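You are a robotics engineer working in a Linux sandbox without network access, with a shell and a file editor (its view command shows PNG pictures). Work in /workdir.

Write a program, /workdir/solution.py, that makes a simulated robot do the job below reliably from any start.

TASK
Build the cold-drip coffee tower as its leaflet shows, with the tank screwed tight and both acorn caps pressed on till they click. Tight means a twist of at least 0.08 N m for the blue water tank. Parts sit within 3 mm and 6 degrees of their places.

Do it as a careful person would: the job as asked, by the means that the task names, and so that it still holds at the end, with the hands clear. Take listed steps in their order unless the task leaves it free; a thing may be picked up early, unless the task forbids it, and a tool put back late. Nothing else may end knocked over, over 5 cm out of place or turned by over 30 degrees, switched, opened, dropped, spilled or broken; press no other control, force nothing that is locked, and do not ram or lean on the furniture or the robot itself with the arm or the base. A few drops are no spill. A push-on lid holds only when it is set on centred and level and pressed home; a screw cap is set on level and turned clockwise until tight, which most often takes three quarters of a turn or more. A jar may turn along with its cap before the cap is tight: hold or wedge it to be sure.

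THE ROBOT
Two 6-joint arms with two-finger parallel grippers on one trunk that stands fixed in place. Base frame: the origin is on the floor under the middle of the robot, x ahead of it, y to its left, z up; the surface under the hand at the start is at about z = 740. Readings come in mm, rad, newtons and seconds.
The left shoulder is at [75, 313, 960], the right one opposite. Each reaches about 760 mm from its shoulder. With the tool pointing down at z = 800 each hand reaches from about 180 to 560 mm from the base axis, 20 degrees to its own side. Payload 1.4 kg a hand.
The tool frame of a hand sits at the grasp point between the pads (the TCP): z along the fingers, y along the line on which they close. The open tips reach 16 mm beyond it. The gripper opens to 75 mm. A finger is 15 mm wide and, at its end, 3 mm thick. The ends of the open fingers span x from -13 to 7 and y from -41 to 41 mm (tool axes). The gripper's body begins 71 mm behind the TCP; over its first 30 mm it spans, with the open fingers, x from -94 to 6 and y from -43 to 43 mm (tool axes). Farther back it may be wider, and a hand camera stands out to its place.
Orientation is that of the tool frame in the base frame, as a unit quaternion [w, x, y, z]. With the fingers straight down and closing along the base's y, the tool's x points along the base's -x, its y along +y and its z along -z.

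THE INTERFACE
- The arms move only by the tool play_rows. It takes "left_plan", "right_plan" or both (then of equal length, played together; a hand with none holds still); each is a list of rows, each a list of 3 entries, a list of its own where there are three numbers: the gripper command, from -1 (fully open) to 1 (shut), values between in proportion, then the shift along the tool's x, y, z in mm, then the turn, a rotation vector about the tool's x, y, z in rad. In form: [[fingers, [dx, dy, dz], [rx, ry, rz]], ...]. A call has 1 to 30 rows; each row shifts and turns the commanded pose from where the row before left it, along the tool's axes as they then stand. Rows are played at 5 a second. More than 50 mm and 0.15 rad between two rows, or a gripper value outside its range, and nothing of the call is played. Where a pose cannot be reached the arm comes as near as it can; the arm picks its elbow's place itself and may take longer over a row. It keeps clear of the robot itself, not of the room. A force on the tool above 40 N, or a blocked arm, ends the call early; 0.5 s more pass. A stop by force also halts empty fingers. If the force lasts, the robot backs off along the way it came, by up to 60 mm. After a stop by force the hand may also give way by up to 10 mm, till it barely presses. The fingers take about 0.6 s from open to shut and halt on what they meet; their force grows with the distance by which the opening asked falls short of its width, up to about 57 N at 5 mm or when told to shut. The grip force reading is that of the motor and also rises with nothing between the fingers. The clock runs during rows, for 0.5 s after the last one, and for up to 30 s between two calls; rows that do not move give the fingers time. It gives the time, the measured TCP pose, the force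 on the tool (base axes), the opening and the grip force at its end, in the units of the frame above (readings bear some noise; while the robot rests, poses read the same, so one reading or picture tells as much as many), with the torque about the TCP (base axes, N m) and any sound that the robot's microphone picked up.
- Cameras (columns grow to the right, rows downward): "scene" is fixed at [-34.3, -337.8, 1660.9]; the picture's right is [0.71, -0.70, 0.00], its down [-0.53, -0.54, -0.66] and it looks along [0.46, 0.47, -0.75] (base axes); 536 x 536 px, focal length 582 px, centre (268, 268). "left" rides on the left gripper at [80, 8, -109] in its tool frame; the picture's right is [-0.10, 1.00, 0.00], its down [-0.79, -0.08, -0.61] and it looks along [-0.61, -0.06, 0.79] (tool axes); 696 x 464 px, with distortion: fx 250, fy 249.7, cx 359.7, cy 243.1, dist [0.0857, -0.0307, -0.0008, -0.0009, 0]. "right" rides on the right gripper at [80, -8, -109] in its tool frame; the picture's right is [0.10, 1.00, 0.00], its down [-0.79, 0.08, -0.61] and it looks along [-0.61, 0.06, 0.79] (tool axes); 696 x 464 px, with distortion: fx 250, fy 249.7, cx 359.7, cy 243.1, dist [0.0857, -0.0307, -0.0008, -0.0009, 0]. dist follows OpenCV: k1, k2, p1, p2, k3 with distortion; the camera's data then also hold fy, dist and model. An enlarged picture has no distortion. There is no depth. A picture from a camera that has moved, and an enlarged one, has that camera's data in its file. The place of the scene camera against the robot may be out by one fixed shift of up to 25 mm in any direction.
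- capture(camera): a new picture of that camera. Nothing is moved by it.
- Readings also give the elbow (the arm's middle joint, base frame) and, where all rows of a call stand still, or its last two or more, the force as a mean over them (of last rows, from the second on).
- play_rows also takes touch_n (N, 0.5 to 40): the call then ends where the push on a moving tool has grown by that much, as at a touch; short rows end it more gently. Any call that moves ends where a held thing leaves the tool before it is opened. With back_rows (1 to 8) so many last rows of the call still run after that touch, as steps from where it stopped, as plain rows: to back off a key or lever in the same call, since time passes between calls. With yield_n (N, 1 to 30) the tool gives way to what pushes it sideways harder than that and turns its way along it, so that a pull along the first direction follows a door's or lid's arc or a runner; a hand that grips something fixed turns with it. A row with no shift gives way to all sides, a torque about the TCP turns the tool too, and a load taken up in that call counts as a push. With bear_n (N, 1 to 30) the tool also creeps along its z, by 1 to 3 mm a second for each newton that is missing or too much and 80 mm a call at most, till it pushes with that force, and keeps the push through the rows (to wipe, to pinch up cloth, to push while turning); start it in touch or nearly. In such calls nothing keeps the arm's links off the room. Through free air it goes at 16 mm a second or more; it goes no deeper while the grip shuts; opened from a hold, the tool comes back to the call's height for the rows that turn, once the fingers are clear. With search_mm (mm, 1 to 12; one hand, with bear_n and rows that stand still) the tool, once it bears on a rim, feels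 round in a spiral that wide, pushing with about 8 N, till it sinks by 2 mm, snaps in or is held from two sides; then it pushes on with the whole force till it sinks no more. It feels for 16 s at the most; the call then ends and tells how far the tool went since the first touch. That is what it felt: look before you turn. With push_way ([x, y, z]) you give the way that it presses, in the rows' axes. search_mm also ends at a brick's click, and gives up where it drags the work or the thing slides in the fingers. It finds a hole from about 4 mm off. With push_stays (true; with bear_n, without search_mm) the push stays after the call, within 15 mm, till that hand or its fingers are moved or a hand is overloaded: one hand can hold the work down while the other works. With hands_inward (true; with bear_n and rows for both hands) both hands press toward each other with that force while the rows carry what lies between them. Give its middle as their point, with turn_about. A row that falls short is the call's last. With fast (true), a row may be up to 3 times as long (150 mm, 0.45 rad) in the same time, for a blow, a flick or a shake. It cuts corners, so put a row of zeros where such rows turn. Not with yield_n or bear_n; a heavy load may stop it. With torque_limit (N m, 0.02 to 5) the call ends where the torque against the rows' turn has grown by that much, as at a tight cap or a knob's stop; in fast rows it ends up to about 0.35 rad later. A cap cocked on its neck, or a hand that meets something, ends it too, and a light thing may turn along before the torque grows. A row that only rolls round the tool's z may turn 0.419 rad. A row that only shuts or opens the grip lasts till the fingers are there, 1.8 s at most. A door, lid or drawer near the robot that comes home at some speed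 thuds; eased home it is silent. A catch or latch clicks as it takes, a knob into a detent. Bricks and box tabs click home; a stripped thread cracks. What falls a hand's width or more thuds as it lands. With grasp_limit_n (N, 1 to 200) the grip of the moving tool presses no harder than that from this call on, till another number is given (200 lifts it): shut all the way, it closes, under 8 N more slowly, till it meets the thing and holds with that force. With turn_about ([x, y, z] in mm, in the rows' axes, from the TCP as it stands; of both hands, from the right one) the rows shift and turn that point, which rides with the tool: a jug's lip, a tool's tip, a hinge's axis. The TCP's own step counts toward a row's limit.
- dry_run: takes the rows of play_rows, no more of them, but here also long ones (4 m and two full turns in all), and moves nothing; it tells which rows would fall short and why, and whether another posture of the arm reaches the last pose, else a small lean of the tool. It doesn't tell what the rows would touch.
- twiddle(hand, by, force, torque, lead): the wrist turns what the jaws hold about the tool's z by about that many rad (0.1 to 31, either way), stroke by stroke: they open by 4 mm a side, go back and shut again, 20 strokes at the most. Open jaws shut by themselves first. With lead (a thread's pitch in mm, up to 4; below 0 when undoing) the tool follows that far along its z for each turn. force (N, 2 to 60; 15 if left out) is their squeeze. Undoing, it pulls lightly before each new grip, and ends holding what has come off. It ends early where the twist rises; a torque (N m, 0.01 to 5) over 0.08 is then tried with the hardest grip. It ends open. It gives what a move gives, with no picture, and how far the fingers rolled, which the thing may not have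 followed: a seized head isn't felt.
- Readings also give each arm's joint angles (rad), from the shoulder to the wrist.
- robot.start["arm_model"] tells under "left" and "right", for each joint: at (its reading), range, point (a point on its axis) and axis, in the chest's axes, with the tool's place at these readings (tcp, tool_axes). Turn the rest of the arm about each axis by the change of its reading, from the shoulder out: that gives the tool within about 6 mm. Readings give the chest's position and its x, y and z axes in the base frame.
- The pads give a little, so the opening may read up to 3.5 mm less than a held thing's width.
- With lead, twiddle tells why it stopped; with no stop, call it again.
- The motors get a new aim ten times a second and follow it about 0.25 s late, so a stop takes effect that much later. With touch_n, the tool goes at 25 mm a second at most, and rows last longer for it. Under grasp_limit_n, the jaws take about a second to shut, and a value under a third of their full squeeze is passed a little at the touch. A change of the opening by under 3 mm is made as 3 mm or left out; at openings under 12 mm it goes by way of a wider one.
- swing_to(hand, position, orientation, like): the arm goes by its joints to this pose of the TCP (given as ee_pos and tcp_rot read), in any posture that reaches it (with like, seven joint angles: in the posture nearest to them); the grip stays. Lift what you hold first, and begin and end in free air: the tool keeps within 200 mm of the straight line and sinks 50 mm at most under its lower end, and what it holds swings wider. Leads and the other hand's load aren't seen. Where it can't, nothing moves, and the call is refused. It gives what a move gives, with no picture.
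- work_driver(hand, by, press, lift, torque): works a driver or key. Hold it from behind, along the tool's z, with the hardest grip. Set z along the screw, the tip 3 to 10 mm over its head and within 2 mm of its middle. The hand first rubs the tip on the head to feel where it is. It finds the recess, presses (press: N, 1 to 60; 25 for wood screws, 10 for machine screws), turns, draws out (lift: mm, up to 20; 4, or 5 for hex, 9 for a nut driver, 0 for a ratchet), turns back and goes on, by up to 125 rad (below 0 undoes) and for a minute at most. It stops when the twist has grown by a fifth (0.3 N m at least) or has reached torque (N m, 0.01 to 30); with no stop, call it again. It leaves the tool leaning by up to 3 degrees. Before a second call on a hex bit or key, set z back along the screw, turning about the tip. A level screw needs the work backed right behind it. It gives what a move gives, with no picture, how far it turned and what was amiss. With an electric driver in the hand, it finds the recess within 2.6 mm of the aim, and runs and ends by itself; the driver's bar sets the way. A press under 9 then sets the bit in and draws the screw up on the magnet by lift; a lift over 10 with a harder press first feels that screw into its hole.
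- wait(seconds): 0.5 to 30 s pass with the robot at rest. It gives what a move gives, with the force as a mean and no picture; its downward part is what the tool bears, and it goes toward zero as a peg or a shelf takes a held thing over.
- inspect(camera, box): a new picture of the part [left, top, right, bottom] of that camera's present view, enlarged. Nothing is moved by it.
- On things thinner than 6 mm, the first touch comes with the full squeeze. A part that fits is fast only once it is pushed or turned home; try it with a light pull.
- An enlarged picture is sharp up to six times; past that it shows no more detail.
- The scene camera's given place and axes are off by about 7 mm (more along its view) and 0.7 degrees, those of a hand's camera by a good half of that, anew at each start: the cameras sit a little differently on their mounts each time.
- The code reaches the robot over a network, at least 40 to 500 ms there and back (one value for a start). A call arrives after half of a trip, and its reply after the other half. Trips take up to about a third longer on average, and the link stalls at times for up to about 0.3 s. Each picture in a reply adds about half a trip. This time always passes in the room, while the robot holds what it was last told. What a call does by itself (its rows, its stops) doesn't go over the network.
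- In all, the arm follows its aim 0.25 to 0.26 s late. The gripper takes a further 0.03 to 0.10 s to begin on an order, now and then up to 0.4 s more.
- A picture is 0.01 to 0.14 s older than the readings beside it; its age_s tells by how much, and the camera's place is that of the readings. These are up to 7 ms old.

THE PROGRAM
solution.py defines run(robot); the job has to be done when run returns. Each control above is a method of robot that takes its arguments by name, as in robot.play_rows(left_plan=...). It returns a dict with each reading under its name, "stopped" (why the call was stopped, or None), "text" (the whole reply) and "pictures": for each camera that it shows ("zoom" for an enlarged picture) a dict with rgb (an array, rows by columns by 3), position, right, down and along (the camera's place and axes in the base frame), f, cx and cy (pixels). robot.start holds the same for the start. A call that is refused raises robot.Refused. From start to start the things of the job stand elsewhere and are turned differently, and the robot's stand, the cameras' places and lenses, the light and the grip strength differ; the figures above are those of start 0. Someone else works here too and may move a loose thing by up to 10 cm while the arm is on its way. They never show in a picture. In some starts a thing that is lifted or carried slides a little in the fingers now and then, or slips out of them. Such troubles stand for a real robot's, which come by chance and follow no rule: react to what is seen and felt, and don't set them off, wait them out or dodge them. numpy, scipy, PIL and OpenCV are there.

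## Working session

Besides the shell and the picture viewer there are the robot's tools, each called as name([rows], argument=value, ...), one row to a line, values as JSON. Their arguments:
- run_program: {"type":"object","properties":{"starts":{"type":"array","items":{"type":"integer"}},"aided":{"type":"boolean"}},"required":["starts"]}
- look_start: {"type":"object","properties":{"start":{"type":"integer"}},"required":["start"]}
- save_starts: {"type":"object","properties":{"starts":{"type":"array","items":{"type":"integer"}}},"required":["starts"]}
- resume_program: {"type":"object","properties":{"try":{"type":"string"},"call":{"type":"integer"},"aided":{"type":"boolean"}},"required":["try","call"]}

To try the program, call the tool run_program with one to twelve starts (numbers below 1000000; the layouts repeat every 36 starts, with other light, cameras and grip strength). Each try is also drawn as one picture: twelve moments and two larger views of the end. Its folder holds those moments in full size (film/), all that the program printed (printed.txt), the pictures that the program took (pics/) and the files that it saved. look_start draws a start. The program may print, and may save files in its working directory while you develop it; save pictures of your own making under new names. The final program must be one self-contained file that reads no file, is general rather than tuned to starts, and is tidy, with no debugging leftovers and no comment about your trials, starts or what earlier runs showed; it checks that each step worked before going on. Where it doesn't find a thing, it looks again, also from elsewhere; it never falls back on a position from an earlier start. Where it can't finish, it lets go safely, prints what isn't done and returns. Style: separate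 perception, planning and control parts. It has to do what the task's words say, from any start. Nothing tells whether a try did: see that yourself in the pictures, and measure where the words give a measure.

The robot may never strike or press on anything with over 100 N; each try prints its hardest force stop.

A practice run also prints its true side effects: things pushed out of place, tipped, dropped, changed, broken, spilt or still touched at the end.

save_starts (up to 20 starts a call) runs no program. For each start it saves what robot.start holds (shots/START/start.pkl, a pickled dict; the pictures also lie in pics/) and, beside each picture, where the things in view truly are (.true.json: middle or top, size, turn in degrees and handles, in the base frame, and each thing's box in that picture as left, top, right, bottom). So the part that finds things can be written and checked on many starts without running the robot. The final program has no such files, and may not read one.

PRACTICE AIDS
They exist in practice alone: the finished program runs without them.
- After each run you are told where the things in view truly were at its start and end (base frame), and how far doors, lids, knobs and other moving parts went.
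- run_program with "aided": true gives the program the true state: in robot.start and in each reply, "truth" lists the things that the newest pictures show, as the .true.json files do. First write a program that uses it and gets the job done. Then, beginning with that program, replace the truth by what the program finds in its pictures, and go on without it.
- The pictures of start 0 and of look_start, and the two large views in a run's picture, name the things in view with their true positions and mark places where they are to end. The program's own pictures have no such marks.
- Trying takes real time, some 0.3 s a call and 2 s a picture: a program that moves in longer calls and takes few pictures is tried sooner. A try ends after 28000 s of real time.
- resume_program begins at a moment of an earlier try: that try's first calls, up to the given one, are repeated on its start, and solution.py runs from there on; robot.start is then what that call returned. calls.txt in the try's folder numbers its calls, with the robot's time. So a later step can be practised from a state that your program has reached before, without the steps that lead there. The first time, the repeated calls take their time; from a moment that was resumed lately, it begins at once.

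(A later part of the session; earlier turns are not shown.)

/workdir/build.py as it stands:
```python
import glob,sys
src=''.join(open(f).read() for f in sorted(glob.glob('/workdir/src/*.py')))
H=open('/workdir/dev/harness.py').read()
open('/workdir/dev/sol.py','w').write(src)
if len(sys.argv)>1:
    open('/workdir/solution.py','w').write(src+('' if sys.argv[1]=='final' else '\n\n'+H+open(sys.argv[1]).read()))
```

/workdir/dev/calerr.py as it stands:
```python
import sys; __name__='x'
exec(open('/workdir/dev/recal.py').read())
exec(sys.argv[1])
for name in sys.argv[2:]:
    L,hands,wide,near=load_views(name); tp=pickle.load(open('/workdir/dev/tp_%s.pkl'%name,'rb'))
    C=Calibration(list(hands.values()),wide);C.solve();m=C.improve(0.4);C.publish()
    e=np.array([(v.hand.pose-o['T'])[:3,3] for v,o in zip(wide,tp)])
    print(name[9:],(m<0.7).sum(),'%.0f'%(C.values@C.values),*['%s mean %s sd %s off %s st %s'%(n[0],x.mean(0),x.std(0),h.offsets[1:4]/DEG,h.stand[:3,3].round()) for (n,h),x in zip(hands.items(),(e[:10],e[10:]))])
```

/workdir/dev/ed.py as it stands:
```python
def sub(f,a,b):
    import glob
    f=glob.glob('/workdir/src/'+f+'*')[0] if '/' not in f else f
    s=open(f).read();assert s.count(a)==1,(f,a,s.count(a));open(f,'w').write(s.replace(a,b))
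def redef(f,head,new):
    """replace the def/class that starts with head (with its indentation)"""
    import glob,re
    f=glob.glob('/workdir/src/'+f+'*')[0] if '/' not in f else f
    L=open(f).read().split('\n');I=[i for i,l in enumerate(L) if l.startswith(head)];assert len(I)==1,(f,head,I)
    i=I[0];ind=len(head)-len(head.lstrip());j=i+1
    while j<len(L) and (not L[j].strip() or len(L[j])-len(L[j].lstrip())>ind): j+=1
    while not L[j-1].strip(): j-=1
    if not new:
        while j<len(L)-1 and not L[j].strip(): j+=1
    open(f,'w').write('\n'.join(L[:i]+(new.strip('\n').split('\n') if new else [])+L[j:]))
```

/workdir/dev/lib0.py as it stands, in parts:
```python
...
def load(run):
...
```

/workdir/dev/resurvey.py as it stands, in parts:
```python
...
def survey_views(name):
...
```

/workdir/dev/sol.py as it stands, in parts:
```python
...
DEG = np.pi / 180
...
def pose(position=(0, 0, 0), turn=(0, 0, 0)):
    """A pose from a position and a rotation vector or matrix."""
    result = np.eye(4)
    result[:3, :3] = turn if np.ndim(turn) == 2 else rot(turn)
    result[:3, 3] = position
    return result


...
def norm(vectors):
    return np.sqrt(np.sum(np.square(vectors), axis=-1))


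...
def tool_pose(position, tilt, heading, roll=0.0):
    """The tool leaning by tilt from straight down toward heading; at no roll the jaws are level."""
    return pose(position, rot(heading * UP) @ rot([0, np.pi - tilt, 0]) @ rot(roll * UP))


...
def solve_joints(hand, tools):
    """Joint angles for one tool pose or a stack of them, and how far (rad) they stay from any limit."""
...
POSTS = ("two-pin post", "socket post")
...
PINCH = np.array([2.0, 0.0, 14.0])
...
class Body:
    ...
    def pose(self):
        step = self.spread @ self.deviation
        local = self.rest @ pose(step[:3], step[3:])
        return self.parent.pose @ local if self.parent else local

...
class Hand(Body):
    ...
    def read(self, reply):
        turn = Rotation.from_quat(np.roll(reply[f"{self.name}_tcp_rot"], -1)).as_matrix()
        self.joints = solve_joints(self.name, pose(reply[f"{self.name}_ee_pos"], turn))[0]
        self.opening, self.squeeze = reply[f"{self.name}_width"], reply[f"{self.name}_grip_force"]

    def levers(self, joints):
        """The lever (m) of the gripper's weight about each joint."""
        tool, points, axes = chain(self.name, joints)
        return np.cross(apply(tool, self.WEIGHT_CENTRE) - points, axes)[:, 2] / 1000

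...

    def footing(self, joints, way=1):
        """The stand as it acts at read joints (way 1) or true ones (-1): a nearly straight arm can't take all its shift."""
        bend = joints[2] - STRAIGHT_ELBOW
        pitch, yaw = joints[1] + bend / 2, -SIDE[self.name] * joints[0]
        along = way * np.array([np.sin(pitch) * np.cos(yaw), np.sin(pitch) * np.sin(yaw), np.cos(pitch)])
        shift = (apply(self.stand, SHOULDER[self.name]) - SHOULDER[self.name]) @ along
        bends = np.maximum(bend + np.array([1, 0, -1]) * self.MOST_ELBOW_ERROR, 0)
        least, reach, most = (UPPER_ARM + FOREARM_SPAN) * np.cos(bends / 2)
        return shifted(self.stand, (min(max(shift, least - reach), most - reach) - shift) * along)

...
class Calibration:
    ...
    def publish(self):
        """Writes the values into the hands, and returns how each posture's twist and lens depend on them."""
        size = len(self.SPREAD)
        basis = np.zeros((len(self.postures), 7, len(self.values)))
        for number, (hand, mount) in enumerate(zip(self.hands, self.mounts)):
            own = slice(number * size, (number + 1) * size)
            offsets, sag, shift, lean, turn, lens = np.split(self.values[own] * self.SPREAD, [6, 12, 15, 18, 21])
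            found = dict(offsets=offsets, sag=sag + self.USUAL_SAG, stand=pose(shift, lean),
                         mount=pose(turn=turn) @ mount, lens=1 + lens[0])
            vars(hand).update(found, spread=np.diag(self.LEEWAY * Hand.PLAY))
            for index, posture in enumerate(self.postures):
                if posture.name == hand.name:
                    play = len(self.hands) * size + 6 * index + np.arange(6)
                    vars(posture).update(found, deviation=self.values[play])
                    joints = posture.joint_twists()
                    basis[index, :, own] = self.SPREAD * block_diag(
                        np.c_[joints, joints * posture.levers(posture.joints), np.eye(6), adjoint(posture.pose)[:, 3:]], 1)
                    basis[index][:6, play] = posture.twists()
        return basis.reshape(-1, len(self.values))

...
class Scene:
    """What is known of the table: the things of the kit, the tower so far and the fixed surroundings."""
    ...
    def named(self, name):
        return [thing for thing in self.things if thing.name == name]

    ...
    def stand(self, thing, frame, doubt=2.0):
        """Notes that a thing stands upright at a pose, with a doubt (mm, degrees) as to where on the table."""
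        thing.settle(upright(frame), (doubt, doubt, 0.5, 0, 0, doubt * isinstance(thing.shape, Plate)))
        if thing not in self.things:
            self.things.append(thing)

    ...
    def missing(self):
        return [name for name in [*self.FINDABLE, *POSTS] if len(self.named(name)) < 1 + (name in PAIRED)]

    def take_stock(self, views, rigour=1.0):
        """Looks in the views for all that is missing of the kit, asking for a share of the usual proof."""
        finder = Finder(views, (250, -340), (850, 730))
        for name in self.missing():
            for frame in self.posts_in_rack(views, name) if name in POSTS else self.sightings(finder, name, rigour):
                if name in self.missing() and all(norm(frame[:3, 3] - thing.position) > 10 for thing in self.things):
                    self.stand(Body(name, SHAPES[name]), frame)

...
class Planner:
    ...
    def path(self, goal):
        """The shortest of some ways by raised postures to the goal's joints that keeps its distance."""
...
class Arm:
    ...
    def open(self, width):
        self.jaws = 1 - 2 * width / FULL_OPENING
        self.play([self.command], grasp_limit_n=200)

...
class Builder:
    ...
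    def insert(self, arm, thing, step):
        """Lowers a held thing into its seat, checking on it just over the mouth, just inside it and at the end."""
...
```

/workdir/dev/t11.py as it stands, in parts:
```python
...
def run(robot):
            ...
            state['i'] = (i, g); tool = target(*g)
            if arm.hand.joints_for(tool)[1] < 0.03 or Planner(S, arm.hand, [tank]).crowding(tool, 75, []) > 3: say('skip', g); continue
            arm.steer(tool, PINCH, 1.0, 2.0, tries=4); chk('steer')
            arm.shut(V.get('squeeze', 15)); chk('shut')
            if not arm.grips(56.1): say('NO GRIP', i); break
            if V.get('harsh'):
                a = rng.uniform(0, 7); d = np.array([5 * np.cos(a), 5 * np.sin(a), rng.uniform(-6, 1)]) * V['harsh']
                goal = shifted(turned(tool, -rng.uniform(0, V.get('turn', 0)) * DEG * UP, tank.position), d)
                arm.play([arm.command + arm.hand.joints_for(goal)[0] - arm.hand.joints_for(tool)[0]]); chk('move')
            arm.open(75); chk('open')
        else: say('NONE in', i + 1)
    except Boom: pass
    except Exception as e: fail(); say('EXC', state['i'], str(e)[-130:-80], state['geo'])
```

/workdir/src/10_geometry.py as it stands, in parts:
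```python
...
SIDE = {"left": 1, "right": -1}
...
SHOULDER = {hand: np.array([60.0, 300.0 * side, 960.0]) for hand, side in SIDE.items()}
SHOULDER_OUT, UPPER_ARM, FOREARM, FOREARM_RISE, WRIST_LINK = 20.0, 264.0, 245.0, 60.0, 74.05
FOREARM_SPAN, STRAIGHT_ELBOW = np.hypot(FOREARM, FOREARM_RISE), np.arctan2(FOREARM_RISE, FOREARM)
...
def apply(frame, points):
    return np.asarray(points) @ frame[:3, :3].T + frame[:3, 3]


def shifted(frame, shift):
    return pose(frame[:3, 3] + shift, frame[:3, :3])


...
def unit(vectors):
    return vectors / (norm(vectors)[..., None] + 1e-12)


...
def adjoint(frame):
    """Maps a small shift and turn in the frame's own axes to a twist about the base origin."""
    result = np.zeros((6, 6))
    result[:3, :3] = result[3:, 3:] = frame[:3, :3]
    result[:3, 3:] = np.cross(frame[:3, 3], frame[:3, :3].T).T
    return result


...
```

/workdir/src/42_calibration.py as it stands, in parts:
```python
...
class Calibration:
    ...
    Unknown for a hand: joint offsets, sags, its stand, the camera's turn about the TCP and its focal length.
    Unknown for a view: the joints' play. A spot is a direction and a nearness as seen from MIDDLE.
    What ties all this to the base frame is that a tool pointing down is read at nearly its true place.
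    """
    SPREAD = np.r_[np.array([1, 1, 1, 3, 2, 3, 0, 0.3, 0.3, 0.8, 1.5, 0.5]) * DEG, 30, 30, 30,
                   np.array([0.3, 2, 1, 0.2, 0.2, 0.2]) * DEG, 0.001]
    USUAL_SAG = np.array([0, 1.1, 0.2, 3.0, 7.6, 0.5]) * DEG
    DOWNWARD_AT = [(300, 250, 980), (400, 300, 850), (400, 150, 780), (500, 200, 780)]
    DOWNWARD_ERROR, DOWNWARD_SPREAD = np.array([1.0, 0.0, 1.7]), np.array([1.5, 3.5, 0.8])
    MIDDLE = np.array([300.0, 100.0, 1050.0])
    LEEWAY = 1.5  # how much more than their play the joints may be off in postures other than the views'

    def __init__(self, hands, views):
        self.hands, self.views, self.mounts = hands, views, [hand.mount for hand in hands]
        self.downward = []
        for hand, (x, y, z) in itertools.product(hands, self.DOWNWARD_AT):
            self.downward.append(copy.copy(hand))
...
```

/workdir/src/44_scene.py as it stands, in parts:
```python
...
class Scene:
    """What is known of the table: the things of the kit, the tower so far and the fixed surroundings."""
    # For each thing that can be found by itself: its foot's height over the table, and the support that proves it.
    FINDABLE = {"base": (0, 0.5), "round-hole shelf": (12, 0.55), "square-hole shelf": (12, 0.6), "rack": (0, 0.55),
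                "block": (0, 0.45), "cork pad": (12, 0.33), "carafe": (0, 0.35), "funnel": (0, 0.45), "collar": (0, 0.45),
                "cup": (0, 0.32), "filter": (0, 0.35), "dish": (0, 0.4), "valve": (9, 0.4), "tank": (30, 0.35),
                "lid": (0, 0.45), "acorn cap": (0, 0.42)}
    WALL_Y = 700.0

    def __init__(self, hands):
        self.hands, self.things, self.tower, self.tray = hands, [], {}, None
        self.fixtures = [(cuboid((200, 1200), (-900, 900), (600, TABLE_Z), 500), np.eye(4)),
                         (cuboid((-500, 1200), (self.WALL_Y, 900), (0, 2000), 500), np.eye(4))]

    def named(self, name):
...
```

```bash
cd /workdir && grep -n "def unit" -A3 src/10_geometry.py; cat > /tmp/e.py <<'EOF'
import sys; sys.path.insert(0,'/workdir/dev')
from ed import *
redef('40','    def footing','''    def shortfall(self, joints, way=1):
        """What a nearly straight arm can't take of its stand's shift, at read joints (way 1) or true ones (-1)."""
        bend = joints[2] - STRAIGHT_ELBOW
        pitch, yaw = joints[1] + bend / 2, -SIDE[self.name] * joints[0]
        along = way * np.array([np.sin(pitch) * np.cos(yaw), np.sin(pitch) * np.sin(yaw), np.cos(pitch)])
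        shift = (apply(self.stand, SHOULDER[self.name]) - SHOULDER[self.name]) @ along
        bends = np.maximum(bend + np.array([1, 0, -1]) * self.MOST_ELBOW_ERROR, 0)
        least, reach, most = (UPPER_ARM + FOREARM_SPAN) * np.cos(bends / 2)
        return (shift - min(max(shift, least - reach), most - reach)) * along

    def footing(self, joints, way=1):
        return shifted(self.stand, -self.shortfall(joints, way))

    def stand_twists(self):
        """How the tool moves with each shift and turn of its stand."""
        lost = unit(self.shortfall(self.joints))
        return np.eye(6) - np.outer([*lost, 0, 0, 0], [*lost, *np.cross(SHOULDER[self.name], lost)])
''')
sub('42','''                    basis[index, :, own] = self.SPREAD * block_diag(
                        np.c_[joints, joints * posture.levers(posture.joints), np.eye(6), adjoint(posture.pose)[:, 3:]], 1)
''','''                    twists = np.c_[joints, joints * posture.levers(posture.joints), posture.stand_twists(),
                                   adjoint(posture.pose)[:, 3:]]
                    basis[index, :, own] = self.SPREAD * block_diag(twists, 1)
''')
EOF
python3 /tmp/e.py && python3 build.py && (python3 dev/calerr.py "pass" 053_start{48,83,39,36,42,46,51,52,54,55} > /tmp/h1.txt 2>&1 & python3 dev/calerr.py "pass" 051_start{1,2,4,5,7,8,9,13,14,17} > /tmp/h2.txt 2>&1; wait; cat /tmp/h1.txt /tmp/h2.txt | sed 's/off \[[^]]*\]//g' | head -30)
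```

```text
82:def unit(vectors):
83-    return vectors / (norm(vectors)[..., None] + 1e-12)
84-
85-
48 2949 44 l mean [ 0.3  1.3 -0.3] sd [0.4 0.4 0.5]  st [-4.  1.  3.] r mean [-0.3  1.9 -1.5] sd [1.  0.5 0.6]  st [24.  8.  0.]
83 2546 45 l mean [ 0.4  3.6 -0.2] sd [0.4 0.5 0.6]  st [3. 7. 1.] r mean [-1.   3.1 -0.6] sd [0.9 0.5 0.7]  st [39.  4. -6.]
39 2250 32 l mean [ 1.2  0.3 -0.3] sd [0.7 0.3 0.3]  st [ 4.  7. -0.] r mean [ 0.6  0.3 -0.4] sd [0.3 0.5 0.5]  st [13.  0. -0.]
36 2587 57 l mean [ 0.7 -1.2 -0.3] sd [0.2 0.3 0.4]  st [35.  8. -5.] r mean [ 1.3 -0.5 -1.2] sd [0.4 0.7 0.9]  st [31. -9. -5.]
42 2832 41 l mean [ 0.9  1.4 -0.2] sd [0.7 0.3 0.3]  st [16.  1.  1.] r mean [ 2.2  2.3 -0.9] sd [0.5 0.6 0.4]  st [24. -4. -0.]
46 3456 38 l mean [ 1.   1.7 -0.1] sd [0.3 0.3 0.3]  st [-6.  6.  2.] r mean [ 0.9  1.4 -1.1] sd [0.5 0.5 1.1]  st [26. -6. -2.]
51 3138 45 l mean [0.4 1.1 0.2] sd [0.2 0.3 0.5]  st [-1. -2.  2.] r mean [ 0.3  1.2 -0.6] sd [0.3 0.3 0.7]  st [10.  4.  0.]
52 2797 44 l mean [ 1.2 -1.9  0. ] sd [0.3 0.3 0.3]  st [27.  1. -4.] r mean [ 1.4 -2.7 -0.6] sd [0.4 0.3 0.4]  st [-12.  -9.   2.]
54 2118 40 l mean [ 0.9 -1.6 -0.6] sd [0.2 0.3 0.3]  st [24. -0. -2.] r mean [ 0.7  0.  -0.9] sd [0.3 0.5 0.5]  st [ 8.  0. -1.]
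55 3349 35 l mean [ 0.5 -1.6 -0.1] sd [0.3 0.3 0.2]  st [31.  1. -2.] r mean [ 1.3 -1.7 -0.4] sd [0.4 0.7 0.3]  st [ 3. -9. -2.]
1 3404 35 l mean [ 0.2 -0.2 -0.2] sd [0.4 0.3 0.3]  st [17. -1. -2.] r mean [ 1.2  0.  -0.7] sd [0.5 0.5 0.3]  st [ 14. -11.  -0.]
2 3092 41 l mean [ 0.9 -0.2 -0.3] sd [0.5 0.3 0.3]  st [22.  3.  1.] r mean [ 0.6  0.1 -1. ] sd [0.4 0.5 0.4]  st [19. -7. -1.]
4 3348 40 l mean [ 0.2 -1.4 -0.4] sd [0.5 0.4 0.2]  st [11. -3. -1.] r mean [ 0.7  0.2 -0.6] sd [0.4 0.6 0.5]  st [ 9. -7. -2.]
5 3004 32 l mean [ 1.   0.3 -0.6] sd [0.4 0.5 0.3]  st [13.  6. -0.] r mean [ 0.5  1.3 -1.5] sd [0.3 0.5 0.4]  st [25.  0. -3.]
7 2229 42 l mean [-0.4  0.3 -0.2] sd [0.7 0.4 0.4]  st [14. -4. -0.] r mean [ 0.8  1.2 -0.4] sd [0.6 0.5 0.3]  st [22. -2.  0.]
8 2373 42 l mean [ 1.   0.8 -0.5] sd [0.3 0.2 0.3]  st [2. 1. 2.] r mean [ 0.6  1.6 -1.2] sd [0.4 0.5 0.5]  st [17. -4. -1.]
9 2778 48 l mean [-0.5 -1.8 -1. ] sd [0.3 0.4 0.3]  st [30. -0. -7.] r mean [ 0.1 -1.1 -1.7] sd [0.5 0.5 0.7]  st [19.  3.  0.]
13 3011 49 l mean [ 0.2 -1.  -0.1] sd [0.5 0.3 0.4]  st [ 2. -5.  2.] r mean [ 0.9 -0.6 -0.7] sd [0.2 0.4 0.2]  st [-0. -3.  0.]
14 3678 39 l mean [ 1.   0.5 -0.2] sd [0.2 0.4 0.3]  st [3. 4. 2.] r mean [ 1.   0.4 -0.6] sd [0.5 0.4 0.8]  st [ 2. -3.  3.]
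17 2634 34 l mean [ 0.9 -1.2 -0.7] sd [0.5 0.4 0.3]  st [ 5. -1.  2.] r mean [ 0.5  0.3 -1. ] sd [0.2 0.6 0.5]  st [ 9. -1.  1.]
```

```bash
cd /workdir && sed -i 's/np.array(\[1.0, 0.0, 1.7\])/np.array([0.4, 0.0, 2.2])/' src/42_calibration.py && python3 build.py && rm dev/cache_*.pkl && cat > dev/margins.py <<'EOF'
import sys; __name__='x'
exec(open('/workdir/dev/resurvey.py').read())
for name in sys.argv[1:]:
    hands,near=survey_views(name); S=Scene(hands); old=Scene.examine; log=[]
    def ex(self,views,n,frame,doubt):
        r=old(self,views,n,frame,doubt); log.append((n,r[0],r[1])); return r
    Scene.examine=ex; S.take_stock(near); Scene.examine=old; out=[]
    for n in [*S.FINDABLE,*POSTS]:
        good=[max(s for k,s,p in log if k==n and norm(p[:3,3]-b.position)<3) for b in S.named(n)]
        bad=[s for k,s,p in log if k==n and all(norm(p[:3,3]-b.position)>3 for b in S.named(n))]
        out.append('%2d/%2d'%(100*min(good or [0]),100*max(bad or [0])))
    print('%2s'%name[9:],*out,*S.missing())
EOF
(python3 dev/margins.py 053_start{48,83,39,36,42,46,51,52,54,55} > /tmp/h1.txt 2>&1 & python3 dev/margins.py 051_start{1,2,4,5,7,8,9,13,14,17} > /tmp/h2.txt 2>&1; wait; echo "   base  round squar rack  block cork  caraf funne colla cup   filte dish  valve tank  lid   cap   2pin  socket"; cat /tmp/h1.txt /tmp/h2.txt | head -30)
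```

```text
Still running in the background as job /tmp/bash_jobs.1000/33149fc62f57 (pid 5460).
```

```bash
cat /tmp/bash_jobs.1000/33149fc62f57/stdout | head -24; cd /workdir; grep -n "STEP\|look\|FAIL\|Trying" runs/053_start54/out.txt | sed -n 1,40p | cut -c1-200
```

```text
   base  round squar rack  block cork  caraf funne colla cup   filte dish  valve tank  lid   cap   2pin  socket
48 81/37 86/43 85/51 80/63 73/53 74/33 66/12 77/23 82/25 58/16 68/11 71/24 81/19 60/16 74/26 74/30 77/62 68/81
83 72/35 79/39 85/52 79/63 57/39 72/24 70/13 69/27 66/26 54/17 63/11 65/22 75/19 55/11 58/33 61/22 81/56 72/78
39 83/38 79/38 82/48 70/57 55/43 64/29 64/14 77/26 81/27 56/18 67/17 57/24 68/18 46/11 61/32 51/22 76/52 71/76
36 79/36 79/31 81/50 58/51 57/40 64/33 64/14 72/22 76/25 55/18 68/16 71/29 71/18 49/ 7 60/31 71/21 77/52 65/84
42 79/37 77/24 82/49 76/64 70/48 71/30 66/15 70/36 78/26 55/17 66/13 75/19 81/21 61/ 8 69/31 69/23 79/60 76/84
46 79/34 81/40 82/47 68/53 69/48 67/27 69/14 72/27 76/25 60/15 67/10 71/22 81/18 56/ 7 58/25 68/24 78/54 65/73
51 78/34 84/42 84/48 79/67 67/44 69/32 66/17 80/27 81/25 64/17 75/16 76/27 82/19 57/12 76/30 64/24 78/61 77/83
52 79/35 81/41 83/49 77/61 62/40 77/32 64/16 76/25 82/26 63/16 74/14 69/33 77/19 55/19 64/29 82/22 81/58 76/79
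54 84/39 83/43 85/50 74/59 67/47 64/28 67/13 76/25 79/27 57/13 69/12 68/22 81/19 61/11 72/25 62/29 76/54 65/76
55 83/40 81/41 86/50 81/66 69/44 78/32 61/15 79/24 79/27 57/16 70/12 68/21 83/19 61/19 77/30 79/23 79/54 70/82
 1 83/36 73/34 71/41 74/57 66/47 58/29 60/11 77/23 77/25 61/12 63/11 76/25 82/16 64/ 7 70/27 75/21 84/54 78/85
 2 73/37 73/38 74/47 71/59 66/45 66/31 59/17 67/28 69/26 50/18 59/12 62/27 75/20 55/ 7 60/26 50/29 59/51 66/64
 4 77/37 77/36 81/47 67/59 66/47 59/33 63/15 66/25 75/27 58/14 66/13 73/22 76/20 45/10 48/19 75/31 77/64 71/82
 5 81/36 82/43 86/51 75/65 72/53 71/31 72/18 71/26 78/24 57/16 70/14 70/18 80/19 54/ 9 72/26 72/23 73/65 70/80
 7 81/36 83/36 88/51 60/46 70/45 45/33 65/12 78/32 78/28 59/17 74/12 76/20 77/21 58/13 76/27 66/23 79/47 68/78
 8 86/38 82/39 84/51 71/58 77/56 53/32 60/15 78/29 76/27 60/14 71/14 79/23 83/19 63/13 79/28 83/29 85/54 78/80
 9 67/35 73/38 79/48 75/63 65/45 63/24 61/18 66/26 62/25 46/16 59/17 63/20 72/20 58/12 73/29 67/25 70/55 72/67
13 86/37 83/41 87/51 81/64 74/54 68/30 67/15 71/26 76/27 64/16 76/15 80/24 83/19 62/19 79/28 84/22 80/61 75/80
14 80/37 77/36 84/48 76/63 64/42 65/30 68/12 77/29 79/25 60/16 70/14 72/21 77/18 53/ 8 72/30 60/20 66/49 65/70
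17 73/33 80/43 76/51 77/63 68/50 69/29 61/16 69/28 73/26 53/17 64/11 71/21 78/18 54/20 74/23 66/19 67/61 69/60
2:STEP ('cork pad', 0)
3:  look 1 c64 t89 cpu0.1 cork pa sup 0.88 moved [ 0.5  1.1 -0.2  0.   0.   0. ] hand 0.9
6:  look 2 c68 t96 cpu0.1 cork pa sup 0.92 moved [ 0.5  0.5 -0.4 -0.   0.   0. ] hand 0.0
7:  look 3 c72 t106 cpu0.4 cork pa sup 0.83 moved [0.3 1.4 0.9 0.1 0.1 0. ] tower 86 off seat [-1.6  1.5 43.6] tilt 0.4 hand 1.2 2.3
9:  look 4 c78 t110 cpu0.3 cork pa sup 0.84 moved [ 0.1  0.6 -0.1  0.2 -0.  -0. ] tower 91 off seat [-0.1  1.5 21.9] tilt 0.3 hand 1.5 2.3
11:  look 5 c82 t113 cpu0.3 cork pa sup 0.86 moved [-0.1  0.2  0.2 -0.1  0.1  0.1] tower 91 off seat [-1.5  1.7 17.2] tilt 0.6 hand 1.5 2.2
13:  look 6 c89 t118 cpu0.6 cork pa sup 0.82 moved [ 0.1 -0.6  0.1 -0.1 -0.2 -0.1] tower 90 off seat [ 0.9  0.  14.2] tilt 0.2 hand 1.5 2.4
15:  look 7 c96 t125 cpu0.3 cork pa sup 0.84 moved [-0.   0.9 -0.2  0.1  0.2  0.1] tower 91 off seat [0.8 0.1 0.2] tilt 0.2 hand 0.5 2.2
17:STEP ('carafe', 0)
18:  look 8 c99 t134 cpu0.1 carafe sup 0.80 moved [ 0.9  0.7 -0.   0.   0.   0. ] hand 0.3
21:  look 9 c112 t148 cpu0.1 carafe sup 0.78 moved [-0.3  0.2  0.2 -0.1  0.1  0. ] hand 0.0
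22:  look 10 c116 t157 cpu0.5 carafe sup 0.77 moved [ 1.3  2.8  0.9  0.1 -0.3  0.3] tower 87 off seat [-0.1  7.3 32.2] tilt 0.5 hand 1.9 2.1
24:  look 11 c123 t162 cpu0.3 carafe sup 0.84 moved [-0.5 -0.3 -0.   0.1  0.2 -0.1] tower 80 off seat [-0.8 -0.1 11.4] tilt 0.5 hand 1.6 2.1
26:  look 12 c131 t168 cpu0.3 carafe sup 0.84 moved [ 0.2 -0.2  0.2 -0.2 -0.   0. ] tower 88 off seat [ 0.7 -0.4  0.3] tilt 0.2 hand 1.7 2.3
28:  look 13 c138 t175 cpu0.4 carafe sup 0.88 moved [ 0.5  0.5 -0.1  0.1  0.1  0. ] tower 87 off seat [ 0.7 -0.3  0.2] tilt 0.2 hand 0.9 2.2
30:STEP ('funnel', 0)
31:  look 14 c141 t184 cpu0.1 funnel sup 0.91 moved [ 1.7  0.5 -0.2  0.   0.   0. ] hand 0.6
34:  look 15 c145 t190 cpu0.1 funnel sup 0.89 moved [-0.5 -0.  -0.6  0.1  0.1 -0.1] hand 0.0
35:  look 16 c149 t198 cpu0.5 funnel sup 0.81 moved [ 0.8  2.3  1.1  0.2 -0.   0.2] tower 92 86 off seat [ 3.4  5.6 37.5] tilt 0.9 hand 1.6 1.8
37:  look 17 c155 t203 cpu0.5 funnel sup 0.84 moved [-0.2 -0.   0.1 -0.1  0.   0.1] tower 94 84 off seat [ 0.9  0.2 14.1] tilt 0.2 hand 1.7 2.0
39:  look 18 c164 t210 cpu0.4 funnel sup 0.88 moved [ 0.  -0.2 -0.2  0.1 -0.  -0. ] tower 95 89 off seat [ 0.1 -0.2  1.7] tilt 0.4 hand 1.5 2.0
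41:  look 19 c168 t212 cpu0.4 funnel sup 0.89 moved [ 0.  -0.1 -0.  -0.2  0.2  0. ] tower 95 91 off seat [0.8 0.1 0.1] tilt 0.4 hand 1.5 2.1
43:  look 20 c175 t219 cpu0.4 funnel sup 0.90 moved [ 1.5  0.6 -0.2 -0.1  0.1  0.1] tower 94 90 off seat [ 0.7  0.1 -0.1] tilt 0.1 hand 0.5 1.9
45:STEP ('two-pin post', 1)
46:  look 21 c178 t227 cpu0.1 two-pin sup 0.79 moved [ 2.2 -1.7 -0.1  0.   0.   0. ] hand 0.8
49:  look 22 c185 t236 cpu0.1 two-pin sup 0.74 moved [-1.  -0.4 -1.7  0.7  1.4 -0.1] hand 0.0
50:  look 23 c189 t245 cpu1.0 two-pin sup 0.71 moved [ 1.   0.1  1.5  0.  -0.1 -0. ] tower 88 79 90 off seat [-0.4  0.4 41.8] tilt 0.2 hand 1.1 2.2
52:  look 24 c194 t249 cpu0.9 two-pin sup 0.59 moved [-0.  -0.3 -0.2 -0.2 -0.5  0. ] tower 87 84 91 off seat [-0.5 -0.3 20.4] tilt 0.4 hand 1.0 2.3
54:  look 25 c204 t257 cpu0.5 two-pin sup 0.73 moved [ 1.   0.   0.3 -0.2 -1.2  0. ] tower 85 83 92 off seat [ 0.  -0.3  6.7] tilt 0.9 hand 1.1 2.4
56:  look 26 c209 t260 cpu0.5 two-pin sup 0.75 moved [-0.1  0.3 -0.2 -0.1 -0.   0.1] tower 85 84 93 off seat [0.4 0.1 0.1] tilt 0.6 hand 1.0 2.4
58:  look 27 c216 t268 cpu1.0 two-pin sup 0.71 moved [-0.4  0.7 -0.1 -0.2 -0.1  0. ] tower 87 84 94 off seat [0.1 0.1 0.2] tilt 0.2 hand 0.6 2.3
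60:STEP ('two-pin post', -1)
61:  look 28 c219 t277 cpu0.1 two-pin sup 0.75 moved [ 1.2 -1.8 -0.2  0.   0.   0. ] hand 1.1
64:  look 29 c225 t285 cpu0.1 two-pin sup 0.75 moved [-1.7  0.5 -1.5  1.3  1.4 -0.3] hand 0.0
65:  look 30 c229 t292 cpu0.7 two-pin sup 0.73 moved [ 0.9 -0.9  0.7 -0.8 -1.4  0. ] tower 87 79 82 73 off seat [-3.8  0.9 29.8] tilt 0.3 hand 0.6 2.3
67:  look 31 c234 t296 cpu1.0 two-pin sup 0.73 moved [ 0.6  0.4  0.4 -0.2 -0.4  0.1] tower 86 72 83 75 off seat [-0.6  1.2 20.8] tilt 0.1 hand 0.9 2.4
69:  look 32 c238 t299 cpu0.6 two-pin sup 0.77 moved [0.7 1.6 0.  0.1 0.1 0.2] tower 83 76 88 75 off seat [ 2.6  1.7 16.5] tilt 0.3 hand 1.4 2.5
71:  look 33 c253 t311 cpu0.6 two-pin sup 0.82 moved [ 0.1 -0.   0.2 -0.   0.1  0. ] tower 87 77 88 80 off seat [-0.4 -0.1  8.4] tilt 0.2 hand 1.5 2.5
73:  look 34 c258 t314 cpu0.7 two-pin sup 0.88 moved [-0.2 -0.6  0.2 -0.1  0.  -0.1] tower 88 76 84 75 off seat [-0.  -0.1  0.2] tilt 0.3 hand 1.4 2.6
75:  look 35 c265 t322 cpu0.6 two-pin sup 0.85 moved [-0.7  0.5  0.1  0.   0.  -0. ] tower 88 78 86 77 off seat [-0.2 -0.   0.1] tilt 0.0 hand 1.3 2.2
```

```bash
cd /workdir && sed -i 's/"rack": (0, 0.55)/"rack": (0, 0.5)/; s/"lid": (0, 0.45)/"lid": (0, 0.42)/' src/44_scene.py && python3 - <<'EOF' | head -20
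import sys; sys.path.insert(0,'dev')
import lib0, numpy as np
L=lib0.load('runs/053_start54'); last=None
for i,e in enumerate(L):
    for t in e['r'].get('truth') or []:
        if 'funnel' in t['name']:
            c=np.array(t['centre'])
            if i>160 and np.linalg.norm(c-last)>2: print(i,c,t.get('tilt'),e['tag']['where'][-6:] if e['tag'] else '',e['r'].get('heard'))
            last=c
EOF
grep -n "FAIL\|Trying\|TEXT" runs/053_start54/out.txt | cut -c1-200 | head -20
```

```text
161 [564. 202. 825.] 0 ['put_in', 'insert', 'lower', 'lower', 'nudge', 'play'] None
533 [439. 286. 759.] 50 ['put_in', 'fasten', 'let_go', 'ease', 'follow', 'play'] None
534 [462. 286. 758.] 35 ['build', 'put_in', 'fasten', 'let_go', 'shut', 'play'] None
535 [458. 306. 750.] 0 ['build', 'put_in', 'fasten', 'let_go', 'open', 'play'] None
124:FAIL Lost("the filter isn't where it should be") [('build', 1962), ('put_in', 1934), ('fetch', 1927), ('pick', 1692), ('check_standing', 1685)]
125:Trying again: the filter isn't where it should be.
217:   TEXT 710 None ['heard: snap']
243:   TEXT 783 None ['heard: snap']
301:FAIL Lost("the base isn't where it should be") [('build', 1962), ('put_in', 1941), ('fasten', 1865), ('screw_tight', 1842), ('look_at_tower', 1724)]
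302:Trying again: the base isn't where it should be.
303:   TEXT 976 None ['heard: thud, thud']
304:   TEXT 977 None ['heard: thud']
307:FAIL Lost("the base isn't where it should be") [('build', 1960), ('come_back', 1950), ('look_at_tower', 1724)]
308:Trying again: the base isn't where it should be.
309:Trying again: not found: base.
312:FAIL Lost("the base isn't where it should be") [('build', 1960), ('come_back', 1950), ('look_at_tower', 1724)]
313:Trying again: the base isn't where it should be.
316:FAIL Lost("the base isn't where it should be") [('build', 1960), ('come_back', 1950), ('look_at_tower', 1724)]
```

```bash
cd /workdir && cat dev/allp.py | head -20; python3 dev/allp.py 053_start54 531 532 533 534 | cut -c1-200 | head -30; awk '/c5[0-4][0-9] /{p=1} p{print; n++} n>14{exit}' runs/053_start54/out.txt | cut -c1-260; sed -n 120,128p runs/053_start54/out.txt | cut -c1-200
```

```text
import sys; sys.path.insert(0,'/workdir/dev')
import lib0,numpy as np
L=lib0.load('/workdir/runs/'+sys.argv[1]);idx=list(map(int,sys.argv[2:]))
names=[t['name'] for t in L[idx[0]]['r']['truth']]
for k,n in enumerate(names):
    print('%-12s'%n[:12],*['%4d,%4d,%4d/%4d/%2d |'%(*t['centre'],t['yaw'],t['tilt']) for i in idx for t in L[i]['r']['truth'][k:k+1]])
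for i in idx:
    r=L[i]['r']; print(i,r.get('time_s'),r.get('left_wrist_force'),r.get('left_moment'),r.get('left_width'),r.get('left_grip_force'),r.get('heard'))
tower base    563, 202, 753/-118/ 0 |  563, 202, 753/-118/ 0 |  563, 202, 753/-118/ 0 |  563, 202, 753/-118/ 0 |
cork pad      564, 202, 754/-157/ 0 |  564, 202, 754/-157/ 0 |  563, 202, 754/-166/ 0 |  563, 202, 754/-166/ 0 |
small carafe  564, 202, 789/-142/ 0 |  564, 202, 789/-142/ 0 |  563, 203, 789/-144/ 0 |  563, 203, 789/-144/ 0 |
carafe funne  565, 202, 821/-105/ 0 |  565, 202, 821/-105/ 0 |  439, 286, 759/ 151/50 |  462, 286, 758/ -72/35 |
two-pin post  593, 259, 813/ -70/ 0 |  593, 259, 813/ -70/ 0 |  593, 259, 813/ -70/ 0 |  593, 259, 813/ -70/ 0 |
two-pin post  533, 146, 813/ -79/ 0 |  533, 146, 813/ -79/ 0 |  532, 146, 813/ -79/ 0 |  532, 146, 813/ -79/ 0 |
round-hole s  563, 203, 855/-118/ 0 |  563, 203, 855/-118/ 0 |  563, 203, 855/-118/ 0 |  563, 203, 855/-118/ 0 |
brass collar  563, 202, 860/-110/ 0 |  563, 202, 860/-110/ 0 |  562, 203, 860/-110/ 0 |  562, 203, 860/-110/ 0 |
amber brew c  563, 203, 874/ -94/ 0 |  563, 203, 874/ -94/ 0 |  563, 203, 874/ -94/ 0 |  563, 203, 874/ -94/ 0 |
stemmed filt  563, 204, 873/ -61/ 0 |  563, 204, 873/ -61/ 0 |  563, 204, 873/ -60/ 0 |  563, 204, 873/ -60/ 0 |
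drip dish     563, 203, 906/ -68/ 0 |  563, 203, 906/ -68/ 0 |  562, 204, 907/ -68/ 0 |  563, 204, 907/ -68/ 0 |
socket post   628,-107, 798/ -85/ 0 |  628,-107, 798/ -85/ 0 |  628,-107, 798/ -85/ 0 |  628,-107, 798/ -85/ 0 |
socket post   633,-167, 798/ -85/ 0 |  633,-167, 798/ -85/ 0 |  633,-167, 798/ -85/ 0 |  633,-167, 798/ -85/ 0 |
square-hole   584, 498, 757/ -77/ 0 |  584, 498, 757/ -77/ 0 |  584, 498, 757/ -77/ 0 |  584, 498, 757/ -77/ 0 |
drip valve    507, -16, 772/-106/ 0 |  507, -16, 772/-106/ 0 |  507, -16, 772/-106/ 0 |  507, -16, 772/-106/ 0 |
tank lid      460,-222, 752/ -89/ 0 |  460,-222, 752/ -89/ 0 |  460,-222, 752/ -89/ 0 |  460,-222, 752/ -89/ 0 |
531 None None None None None None
532 None None None None None None
533 658.7 [-4.5, 0.7, -1.7] [0.01, -0.02, -0.01] 51.0 18.7 None
534 659.7 [-1.0, 0.7, -0.4] [0.02, -0.04, 0.0] 51.5 5.8 None
  look 64 c502 t616 cpu1.5 filter sup 0.80 moved [-0.4  1.5 -0.1  0.1  0.2  0.2] tower 38 54 83 76 76 91 83 78 off seat [-0.1  0.9  0. ] tilt 0.2 hand 0.8 1.7
CHECKPOINT 8 call 502 t 616.2 cpu 110 rss 227 22:37
STEP ('dish', 0)
  look 65 c505 t626 cpu0.1 dish sup 0.91 moved [ 0.9 -1.7 -0.1  0.   0.   0. ] hand 0.3
   steer 7 True [-0.3  0.5 -0.6] rot [ 0.1 -0.  -0.1]
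   shut left 51.0 tilt 25 head -36 hand moved [ 0.8  0.   0.1 -0.1  0.1  0. ]
  look 66 c515 t637 cpu0.1 dish sup 0.89 moved [-0.1 -0.2 -0.5  0.1  0.1 -0. ] hand 0.0
  look 67 c519 t645 cpu0.8 dish sup 0.81 moved [ 0.   0.6  0.7  0.1 -0.  -0. ] tower 0 0 0 73 70 82 79 75 off seat [-1.9  1.9 30.5] tilt 0.1 hand 0.8 1.2
   lower 3 True -0.5,-0.1,5.7 -1.0,-0.2,2.3 -0.1,-0.3,0.9 -0.0,-0.2,-3.5 rot [ 0.   0.4 -0. ]
  look 68 c525 t651 cpu0.8 dish sup 0.83 moved [ 0.1  1.3 -0.5  0.1  0.   0.1] tower 0 0 0 69 68 83 83 75 off seat [0.1 1.4 8.9] tilt 0.5 hand 1.2 1.6
   lower 5 True 0.1,1.4,7.9 0.3,1.4,3.9 0.5,0.8,4.0 1.0,-0.0,4.1 0.7,-0.0,1.7 1.1,-0.0,-1.2 rot [-0.   0.5 -0. ]
  look 69 c532 t656 cpu0.8 dish sup 0.83 moved [ 0.2  0.2  0.3 -0.  -0.4  0.1] tower 0 0 0 67 70 85 80 73 off seat [0.5 0.3 0.1] tilt 0.2 hand 1.3 1.6
   shut left 51.5 tilt 24 head -10 hand moved [-0.6 -0.2 -0.4 -0.1 -0.1  0. ]
  look 70 c539 t664 cpu0.9 dish sup 0.86 moved [-0.4  1.2 -0.1  0.2  0.2 -0. ] tower 0 0 0 68 68 86 82 74 off seat [-0.   0.2  0. ] tilt 0.3 hand 1.2 1.5
CHECKPOINT 9 call 539 t 663.6 cpu 114 rss 227 22:38
  look 56 c401 t483 cpu1.1 cup sup 0.79 moved [-0.6  0.7 -0.1  0.1  0.2  0.1] tower 67 73 84 80 74 89 86 off seat [-0.2  0.5  0. ] tilt 0.2 hand 1.1 1.6
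CHECKPOINT 7 call 401 t 483.2 cpu 92 rss 227 22:33
STEP ('filter', 0)
  look 57 c404 t492 cpu0.1 filter sup 0.10 moved [-1.5  0.8 -0.1  0.   0.   0. ] hand 1.0
FAIL Lost("the filter isn't where it should be") [('build', 1962), ('put_in', 1934), ('fetch', 1927), ('pick', 1692), ('check_standing', 1685)]
Trying again: the filter isn't where it should be.
STEP ('filter', 0)
  look 58 c452 t563 cpu0.1 filter sup 0.87 moved [ 0.9 -2.2 -0.2  0.   0.   0. ] hand 1.0
   steer 2 True [-0.4  0.6  0.7] rot [-0.1 -0.3 -0.1]
```

```bash
cd /workdir && cat dev/seq.py; python3 dev/seq.py 053_start46 858 868 valve square base | cut -c1-230; grep -n "TEXT" runs/053_start42/out.txt | cut -c1-200 | tail -3; cat dev/jolts.py | head -30
```

```text
import sys; sys.path.insert(0,'/workdir/dev')
import lib0,numpy as np
L=lib0.load('/workdir/runs/'+sys.argv[1]);a,b=int(sys.argv[2]),int(sys.argv[3]);names=sys.argv[4:]
for i in range(a,b+1):
    e=L[i];r=e['r']
    if e['name']=='inspect' and not r.get('truth'): continue
    h=(e['tag'] or {}).get('h','left');p=e['kw'].get(h+'_plan')
    print(i,e['name'][:4] if not p else '%s %s n%d g%.2f %s'%(h[0],'>'.join(e['tag']['where'][-4:-1]),len(p),p[0][0],e['kw'].get('grasp_limit_n','')),r.get('time_s'),*r.get(h+'_ee_pos',[]),'w',r.get(h+'_width'),r.get('heard') or '',*['%s:%d,%d,%d/%d/%d'%(t['name'][:5],*t['centre'],t['yaw'],t['tilt']) for t in r.get('truth',[]) if any(n in t['name'] for n in names)])
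858 l lower>lower>nudge n1 g1.00  1322.5 531.3 228.0 1022.0 w 55.1  tower:532,225,753/-88/0 squar:533,225,951/-88/0 drip :533,225,948/-88/0
859 l lower>lower>nudge n1 g1.00  1323.6 532.4 227.9 1017.3 w 55.1  tower:532,225,753/-88/0 squar:533,225,951/-88/0 drip :533,225,948/-88/0
860 insp None w None  tower:532,225,753/-88/0 squar:533,225,951/-88/0 drip :533,225,948/-88/0
861 insp None w None  tower:532,225,753/-88/0 squar:533,225,951/-88/0 drip :533,225,948/-88/0
862 l lower>lower>nudge n1 g1.00  1327.8 532.8 227.8 1015.5 w 55.1  tower:532,225,753/-88/0 squar:533,225,951/-88/0 drip :533,225,948/-88/0
863 l lower>lower>nudge n1 g1.00  1328.9 532.9 227.9 1013.3 w 55.1  tower:532,225,753/-88/0 squar:533,225,951/-88/0 drip :533,225,948/-88/0
864 l lower>lower>nudge n1 g1.00  1330.2 536.8 227.5 1016.1 w 55.4  tower:532,225,753/-88/0 squar:532,227,951/-88/0 drip :532,227,951/-88/5
865 wait 1332.0 536.7 227.3 1016.1 w 55.4  tower:532,225,753/-88/0 squar:532,227,951/-88/0 drip :532,227,951/-88/5
866 l slide>trace>follow n7 g1.00  1334.2 533.8 228.2 1056.0 w 55.4  tower:532,225,753/-88/0 squar:532,226,951/-88/0 drip :530,227,989/-88/5
867 wait 1336.1 400.4 -9.4 1068.4 w 74.5  tower:532,225,753/-88/0 squar:532,226,951/-88/0 drip :530,227,989/-88/5
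868 r recover>get_clear>open n1 g-0.99 200 1337.1 400.4 -9.4 1068.4 w 74.5  tower:532,225,753/-88/0 squar:532,226,951/-88/0 drip :530,227,989/-88/5
215:   TEXT 665 None ['heard: snap']
230:   TEXT 709 None ['heard: snap']
import sys,glob; sys.path.insert(0,'/workdir/dev')
import lib0,numpy as np
for pat in sys.argv[1:]:
  for d in sorted(glob.glob('/workdir/runs/'+pat+'*')):
    L=lib0.load(d);prev=None;out=[]
    for i,e in enumerate(L):
        T=e['r'].get('truth')
        if not T: continue
        base=next((t for t in T if 'base' in t['name']),None)
        if base is None or len(T)<16: continue
        cur={(t['name'],k):t for k,t in enumerate(T) if np.hypot(*np.subtract(t['centre'],base['centre'])[:2])<75}
        if prev:
            ch=[(k[0].split()[-1][:4],int(abs((t['yaw']-prev[k]['yaw']+180)%360-180))) for k,t in cur.items() if k in prev]
            big=[c for c in ch if c[1]>=3]
            if len([c for c in big if c[0]!='post'])>=2 and not (set(c[0] for c in big)<= {'shel','valv','post'}):
                w=(e['tag'] or {}).get('where',[]);out.append('%d %s %s'%(i,'insp' if e['name']=='inspect' else '>'.join(w[-3:-1]),' '.join('%s%d'%c for c in big[:6])))
        prev=cur
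    print(d.split('/')[-1],len(out),' | '.join(out[:3]))
```

```bash
cd /workdir && python3 build.py dev/t11.py && echo "seed=2,harsh=0.7,turn=15,grips=[(65,28,0,8,0,0)]*40" > dev/variants.txt
```

```text
(no output)
```

resume_program(try="053_start54", call=970, aided=true)

```text
start 54: the program ran to its end; ended at 1272 s after 12 calls; force stops 0; side effects: tower tank is still touched; picture: runs/059_start54/film.png
truly, at the start (base frame, mm): tower base middle [563.0, 202.0, 753.0], turned -118.0 degrees; cork pad middle [372.0, 606.0, 756.0], turned -123.0 degrees; small carafe middle [345.0, 517.0, 770.0], turned -95.0 degrees; carafe funnel middle [365.0, 393.0, 750.0], turned -83.0 degrees; two-pin post middle [621.0, 12.0, 809.0], turned -86.0 degrees; two-pin post middle [625.0, -48.0, 809.0], turned -86.0 degrees; round-hole shelf middle [493.0, 477.0, 757.0], turned -77.0 degrees; brass collar middle [412.0, 312.0, 747.0], turned -100.0 degrees; amber brew cup middle [370.0, 220.0, 770.0], turned -97.0 degrees; stemmed filter middle [414.0, 136.0, 765.0], turned -88.0 degrees; drip dish middle [383.0, 56.0, 747.0], turned -94.0 degrees; socket post middle [629.0, -108.0, 798.0], turned -86.0 degrees; socket post middle [633.0, -168.0, 798.0], turned -86.0 degrees; square-hole shelf middle [584.0, 498.0, 757.0], turned -77.0 degrees; drip valve middle [507.0, -16.0, 772.0], turned -106.0 degrees; tank lid middle [460.0, -222.0, 752.0], turned -89.0 degrees
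truly, at the end (base frame, mm): tower base middle [563.0, 202.0, 753.0], turned -118.0 degrees; cork pad middle [563.0, 202.0, 754.0], turned -166.0 degrees; small carafe middle [563.0, 203.0, 789.0], turned -144.0 degrees; carafe funnel middle [458.0, 306.0, 750.0], turned -55.0 degrees; two-pin post middle [532.0, 146.0, 813.0], turned -79.0 degrees; round-hole shelf middle [563.0, 202.0, 855.0], turned -119.0 degrees; brass collar middle [563.0, 202.0, 860.0], turned -111.0 degrees; amber brew cup middle [563.0, 203.0, 874.0], turned -95.0 degrees; stemmed filter middle [563.0, 203.0, 873.0], turned -61.0 degrees; drip dish middle [563.0, 203.0, 905.0], turned -69.0 degrees; socket post middle [593.0, 258.0, 912.0], turned -34.0 degrees; socket post middle [532.0, 146.0, 912.0], turned -48.0 degrees; square-hole shelf middle [562.0, 202.0, 951.0], turned -119.0 degrees; drip valve middle [562.0, 202.0, 948.0], turned -121.0 degrees; tank lid middle [460.0, -222.0, 752.0], turned -89.0 degrees; acorn cap middle [593.0, 258.0, 966.0], turned -61.0 degrees
EXC (0, (65, 28, 0, 8, 0, 0))  (array([-27. ,  -0.6,  -4. ]), np.float64(65.01659411620211), np.float64(-0.2973622303617498))
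```

```bash
cd /workdir; tail -8 runs/059_start54/out.txt | cut -c1-250; cat > /tmp/reach.py <<'EOF'
import sys; sys.path.insert(0,'/workdir/dev')
exec(open('/workdir/dev/sol.py').read()); exec(open('/workdir/dev/harness.py').read())
import glob
bases=[]
for d in sorted(glob.glob('/workdir/runs/05[13]_*')):
    L=lib0.load(d); t=next(t for t in L[0]['r']['truth'] if 'base' in t['name']); bases.append(t['centre'][:2])
bases=np.array(bases); print(bases.min(0),bases.max(0),np.sort(norm(bases-SHOULDER['left'][:2])).round(),np.sort(norm(bases-SHOULDER['right'][:2])).round())
for hand,rs in (('left',(400,440,480,520)),('right',(660,700,740))):
  for r in rs:
    p=np.r_[SHOULDER[hand][:2]+(r,0),1000]; out=[]
    for tilt in range(0,91,10):
        ok=[h for h in range(-180,180,5) if solve_joints(hand,tool_pose(p,tilt*DEG,h*DEG)@pose(-PINCH))[1]>0.05]
        out.append('%d:%s'%(tilt,5*len(ok)))
    print(hand,r,*out)
EOF
python3 /tmp/reach.py
```

```text
G -1 first [-11.2  -1.3  -7.6] 41 -0.3 0/1
  look 1 c5 t1260 cpu2.5 tank sup 0.52 moved [-0.4 -0.2 -1.4  0.3  0.  -0.1] tower 0 0 0 0 0 0 0 0 0 0 70 90 49 89 75 off seat [ 0.  -0.1  2. ] tilt 0.3 hand 1.2 1.9
   steer 2 True [0.1 0.7 0.1] rot [0.1 0.1 0. ]
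G (0, (65, 28, 0, 8, 0, 0)) steer [-25.3  -0.7  -3.7] 65 0.1 0/0
   shut left 55.5 tilt 65 head -21 hand moved [ 1.7 -0.3  0.4 -0.  -0.2 -0.4]
G (0, (65, 28, 0, 8, 0, 0)) shut [-27.   -0.6  -4. ] 65 -0.3 0/0
FAIL Setback('the left arm refused a move: row 1 steps farther than a row can; nothing moved') [('run', 2203), ('play', 1467), ('call', 1450)]
EXC (0, (65, 28, 0, 8, 0, 0))  (array([-27. ,  -0.6,  -4. ]), np.float64(65.01659411620211), np.float64(-0.2973622303617498))
[489. 170.] [563. 242.] [434. 437. 445. 448. 455. 464. 464. 470. 478. 489. 494. 495. 496. 497. 500. 501. 502. 509. 511. 512.] [643. 664. 672. 675. 682. 682. 687. 691. 694. 696. 698. 704. 706. 708. 711. 713. 725. 727. 728. 733.]
left 400 0:0 10:65 20:145 30:155 40:155 50:155 60:145 70:145 80:135 90:115
left 440 0:0 10:0 20:105 30:135 40:145 50:145 60:145 70:145 80:135 90:125
left 480 0:0 10:0 20:35 30:115 40:135 50:145 60:145 70:145 80:145 90:125
left 520 0:0 10:0 20:0 30:65 40:115 50:125 60:135 70:145 80:145 90:125
right 660 0:0 10:0 20:0 30:0 40:0 50:0 60:55 70:85 80:105 90:125
right 700 0:0 10:0 20:0 30:0 40:0 50:0 60:0 70:55 80:85 90:105
right 740 0:0 10:0 20:0 30:0 40:0 50:0 60:0 70:0 80:45 90:65
```

```bash
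cd /workdir && sed -i "s/arm.play(\[arm.command + arm.hand.joints_for(goal)\[0\] - arm.hand.joints_for(tool)\[0\]\]); chk/arm.follow([arm.command + arm.hand.joints_for(goal)[0] - arm.hand.joints_for(tool)[0]], 36); chk/" dev/t11.py && python3 build.py dev/t11.py && echo "seed=2,harsh=0.7,turn=15,grips=[(65,28,0,8,0,0)]*40" > dev/variants.txt
```

```text
(no output)
```

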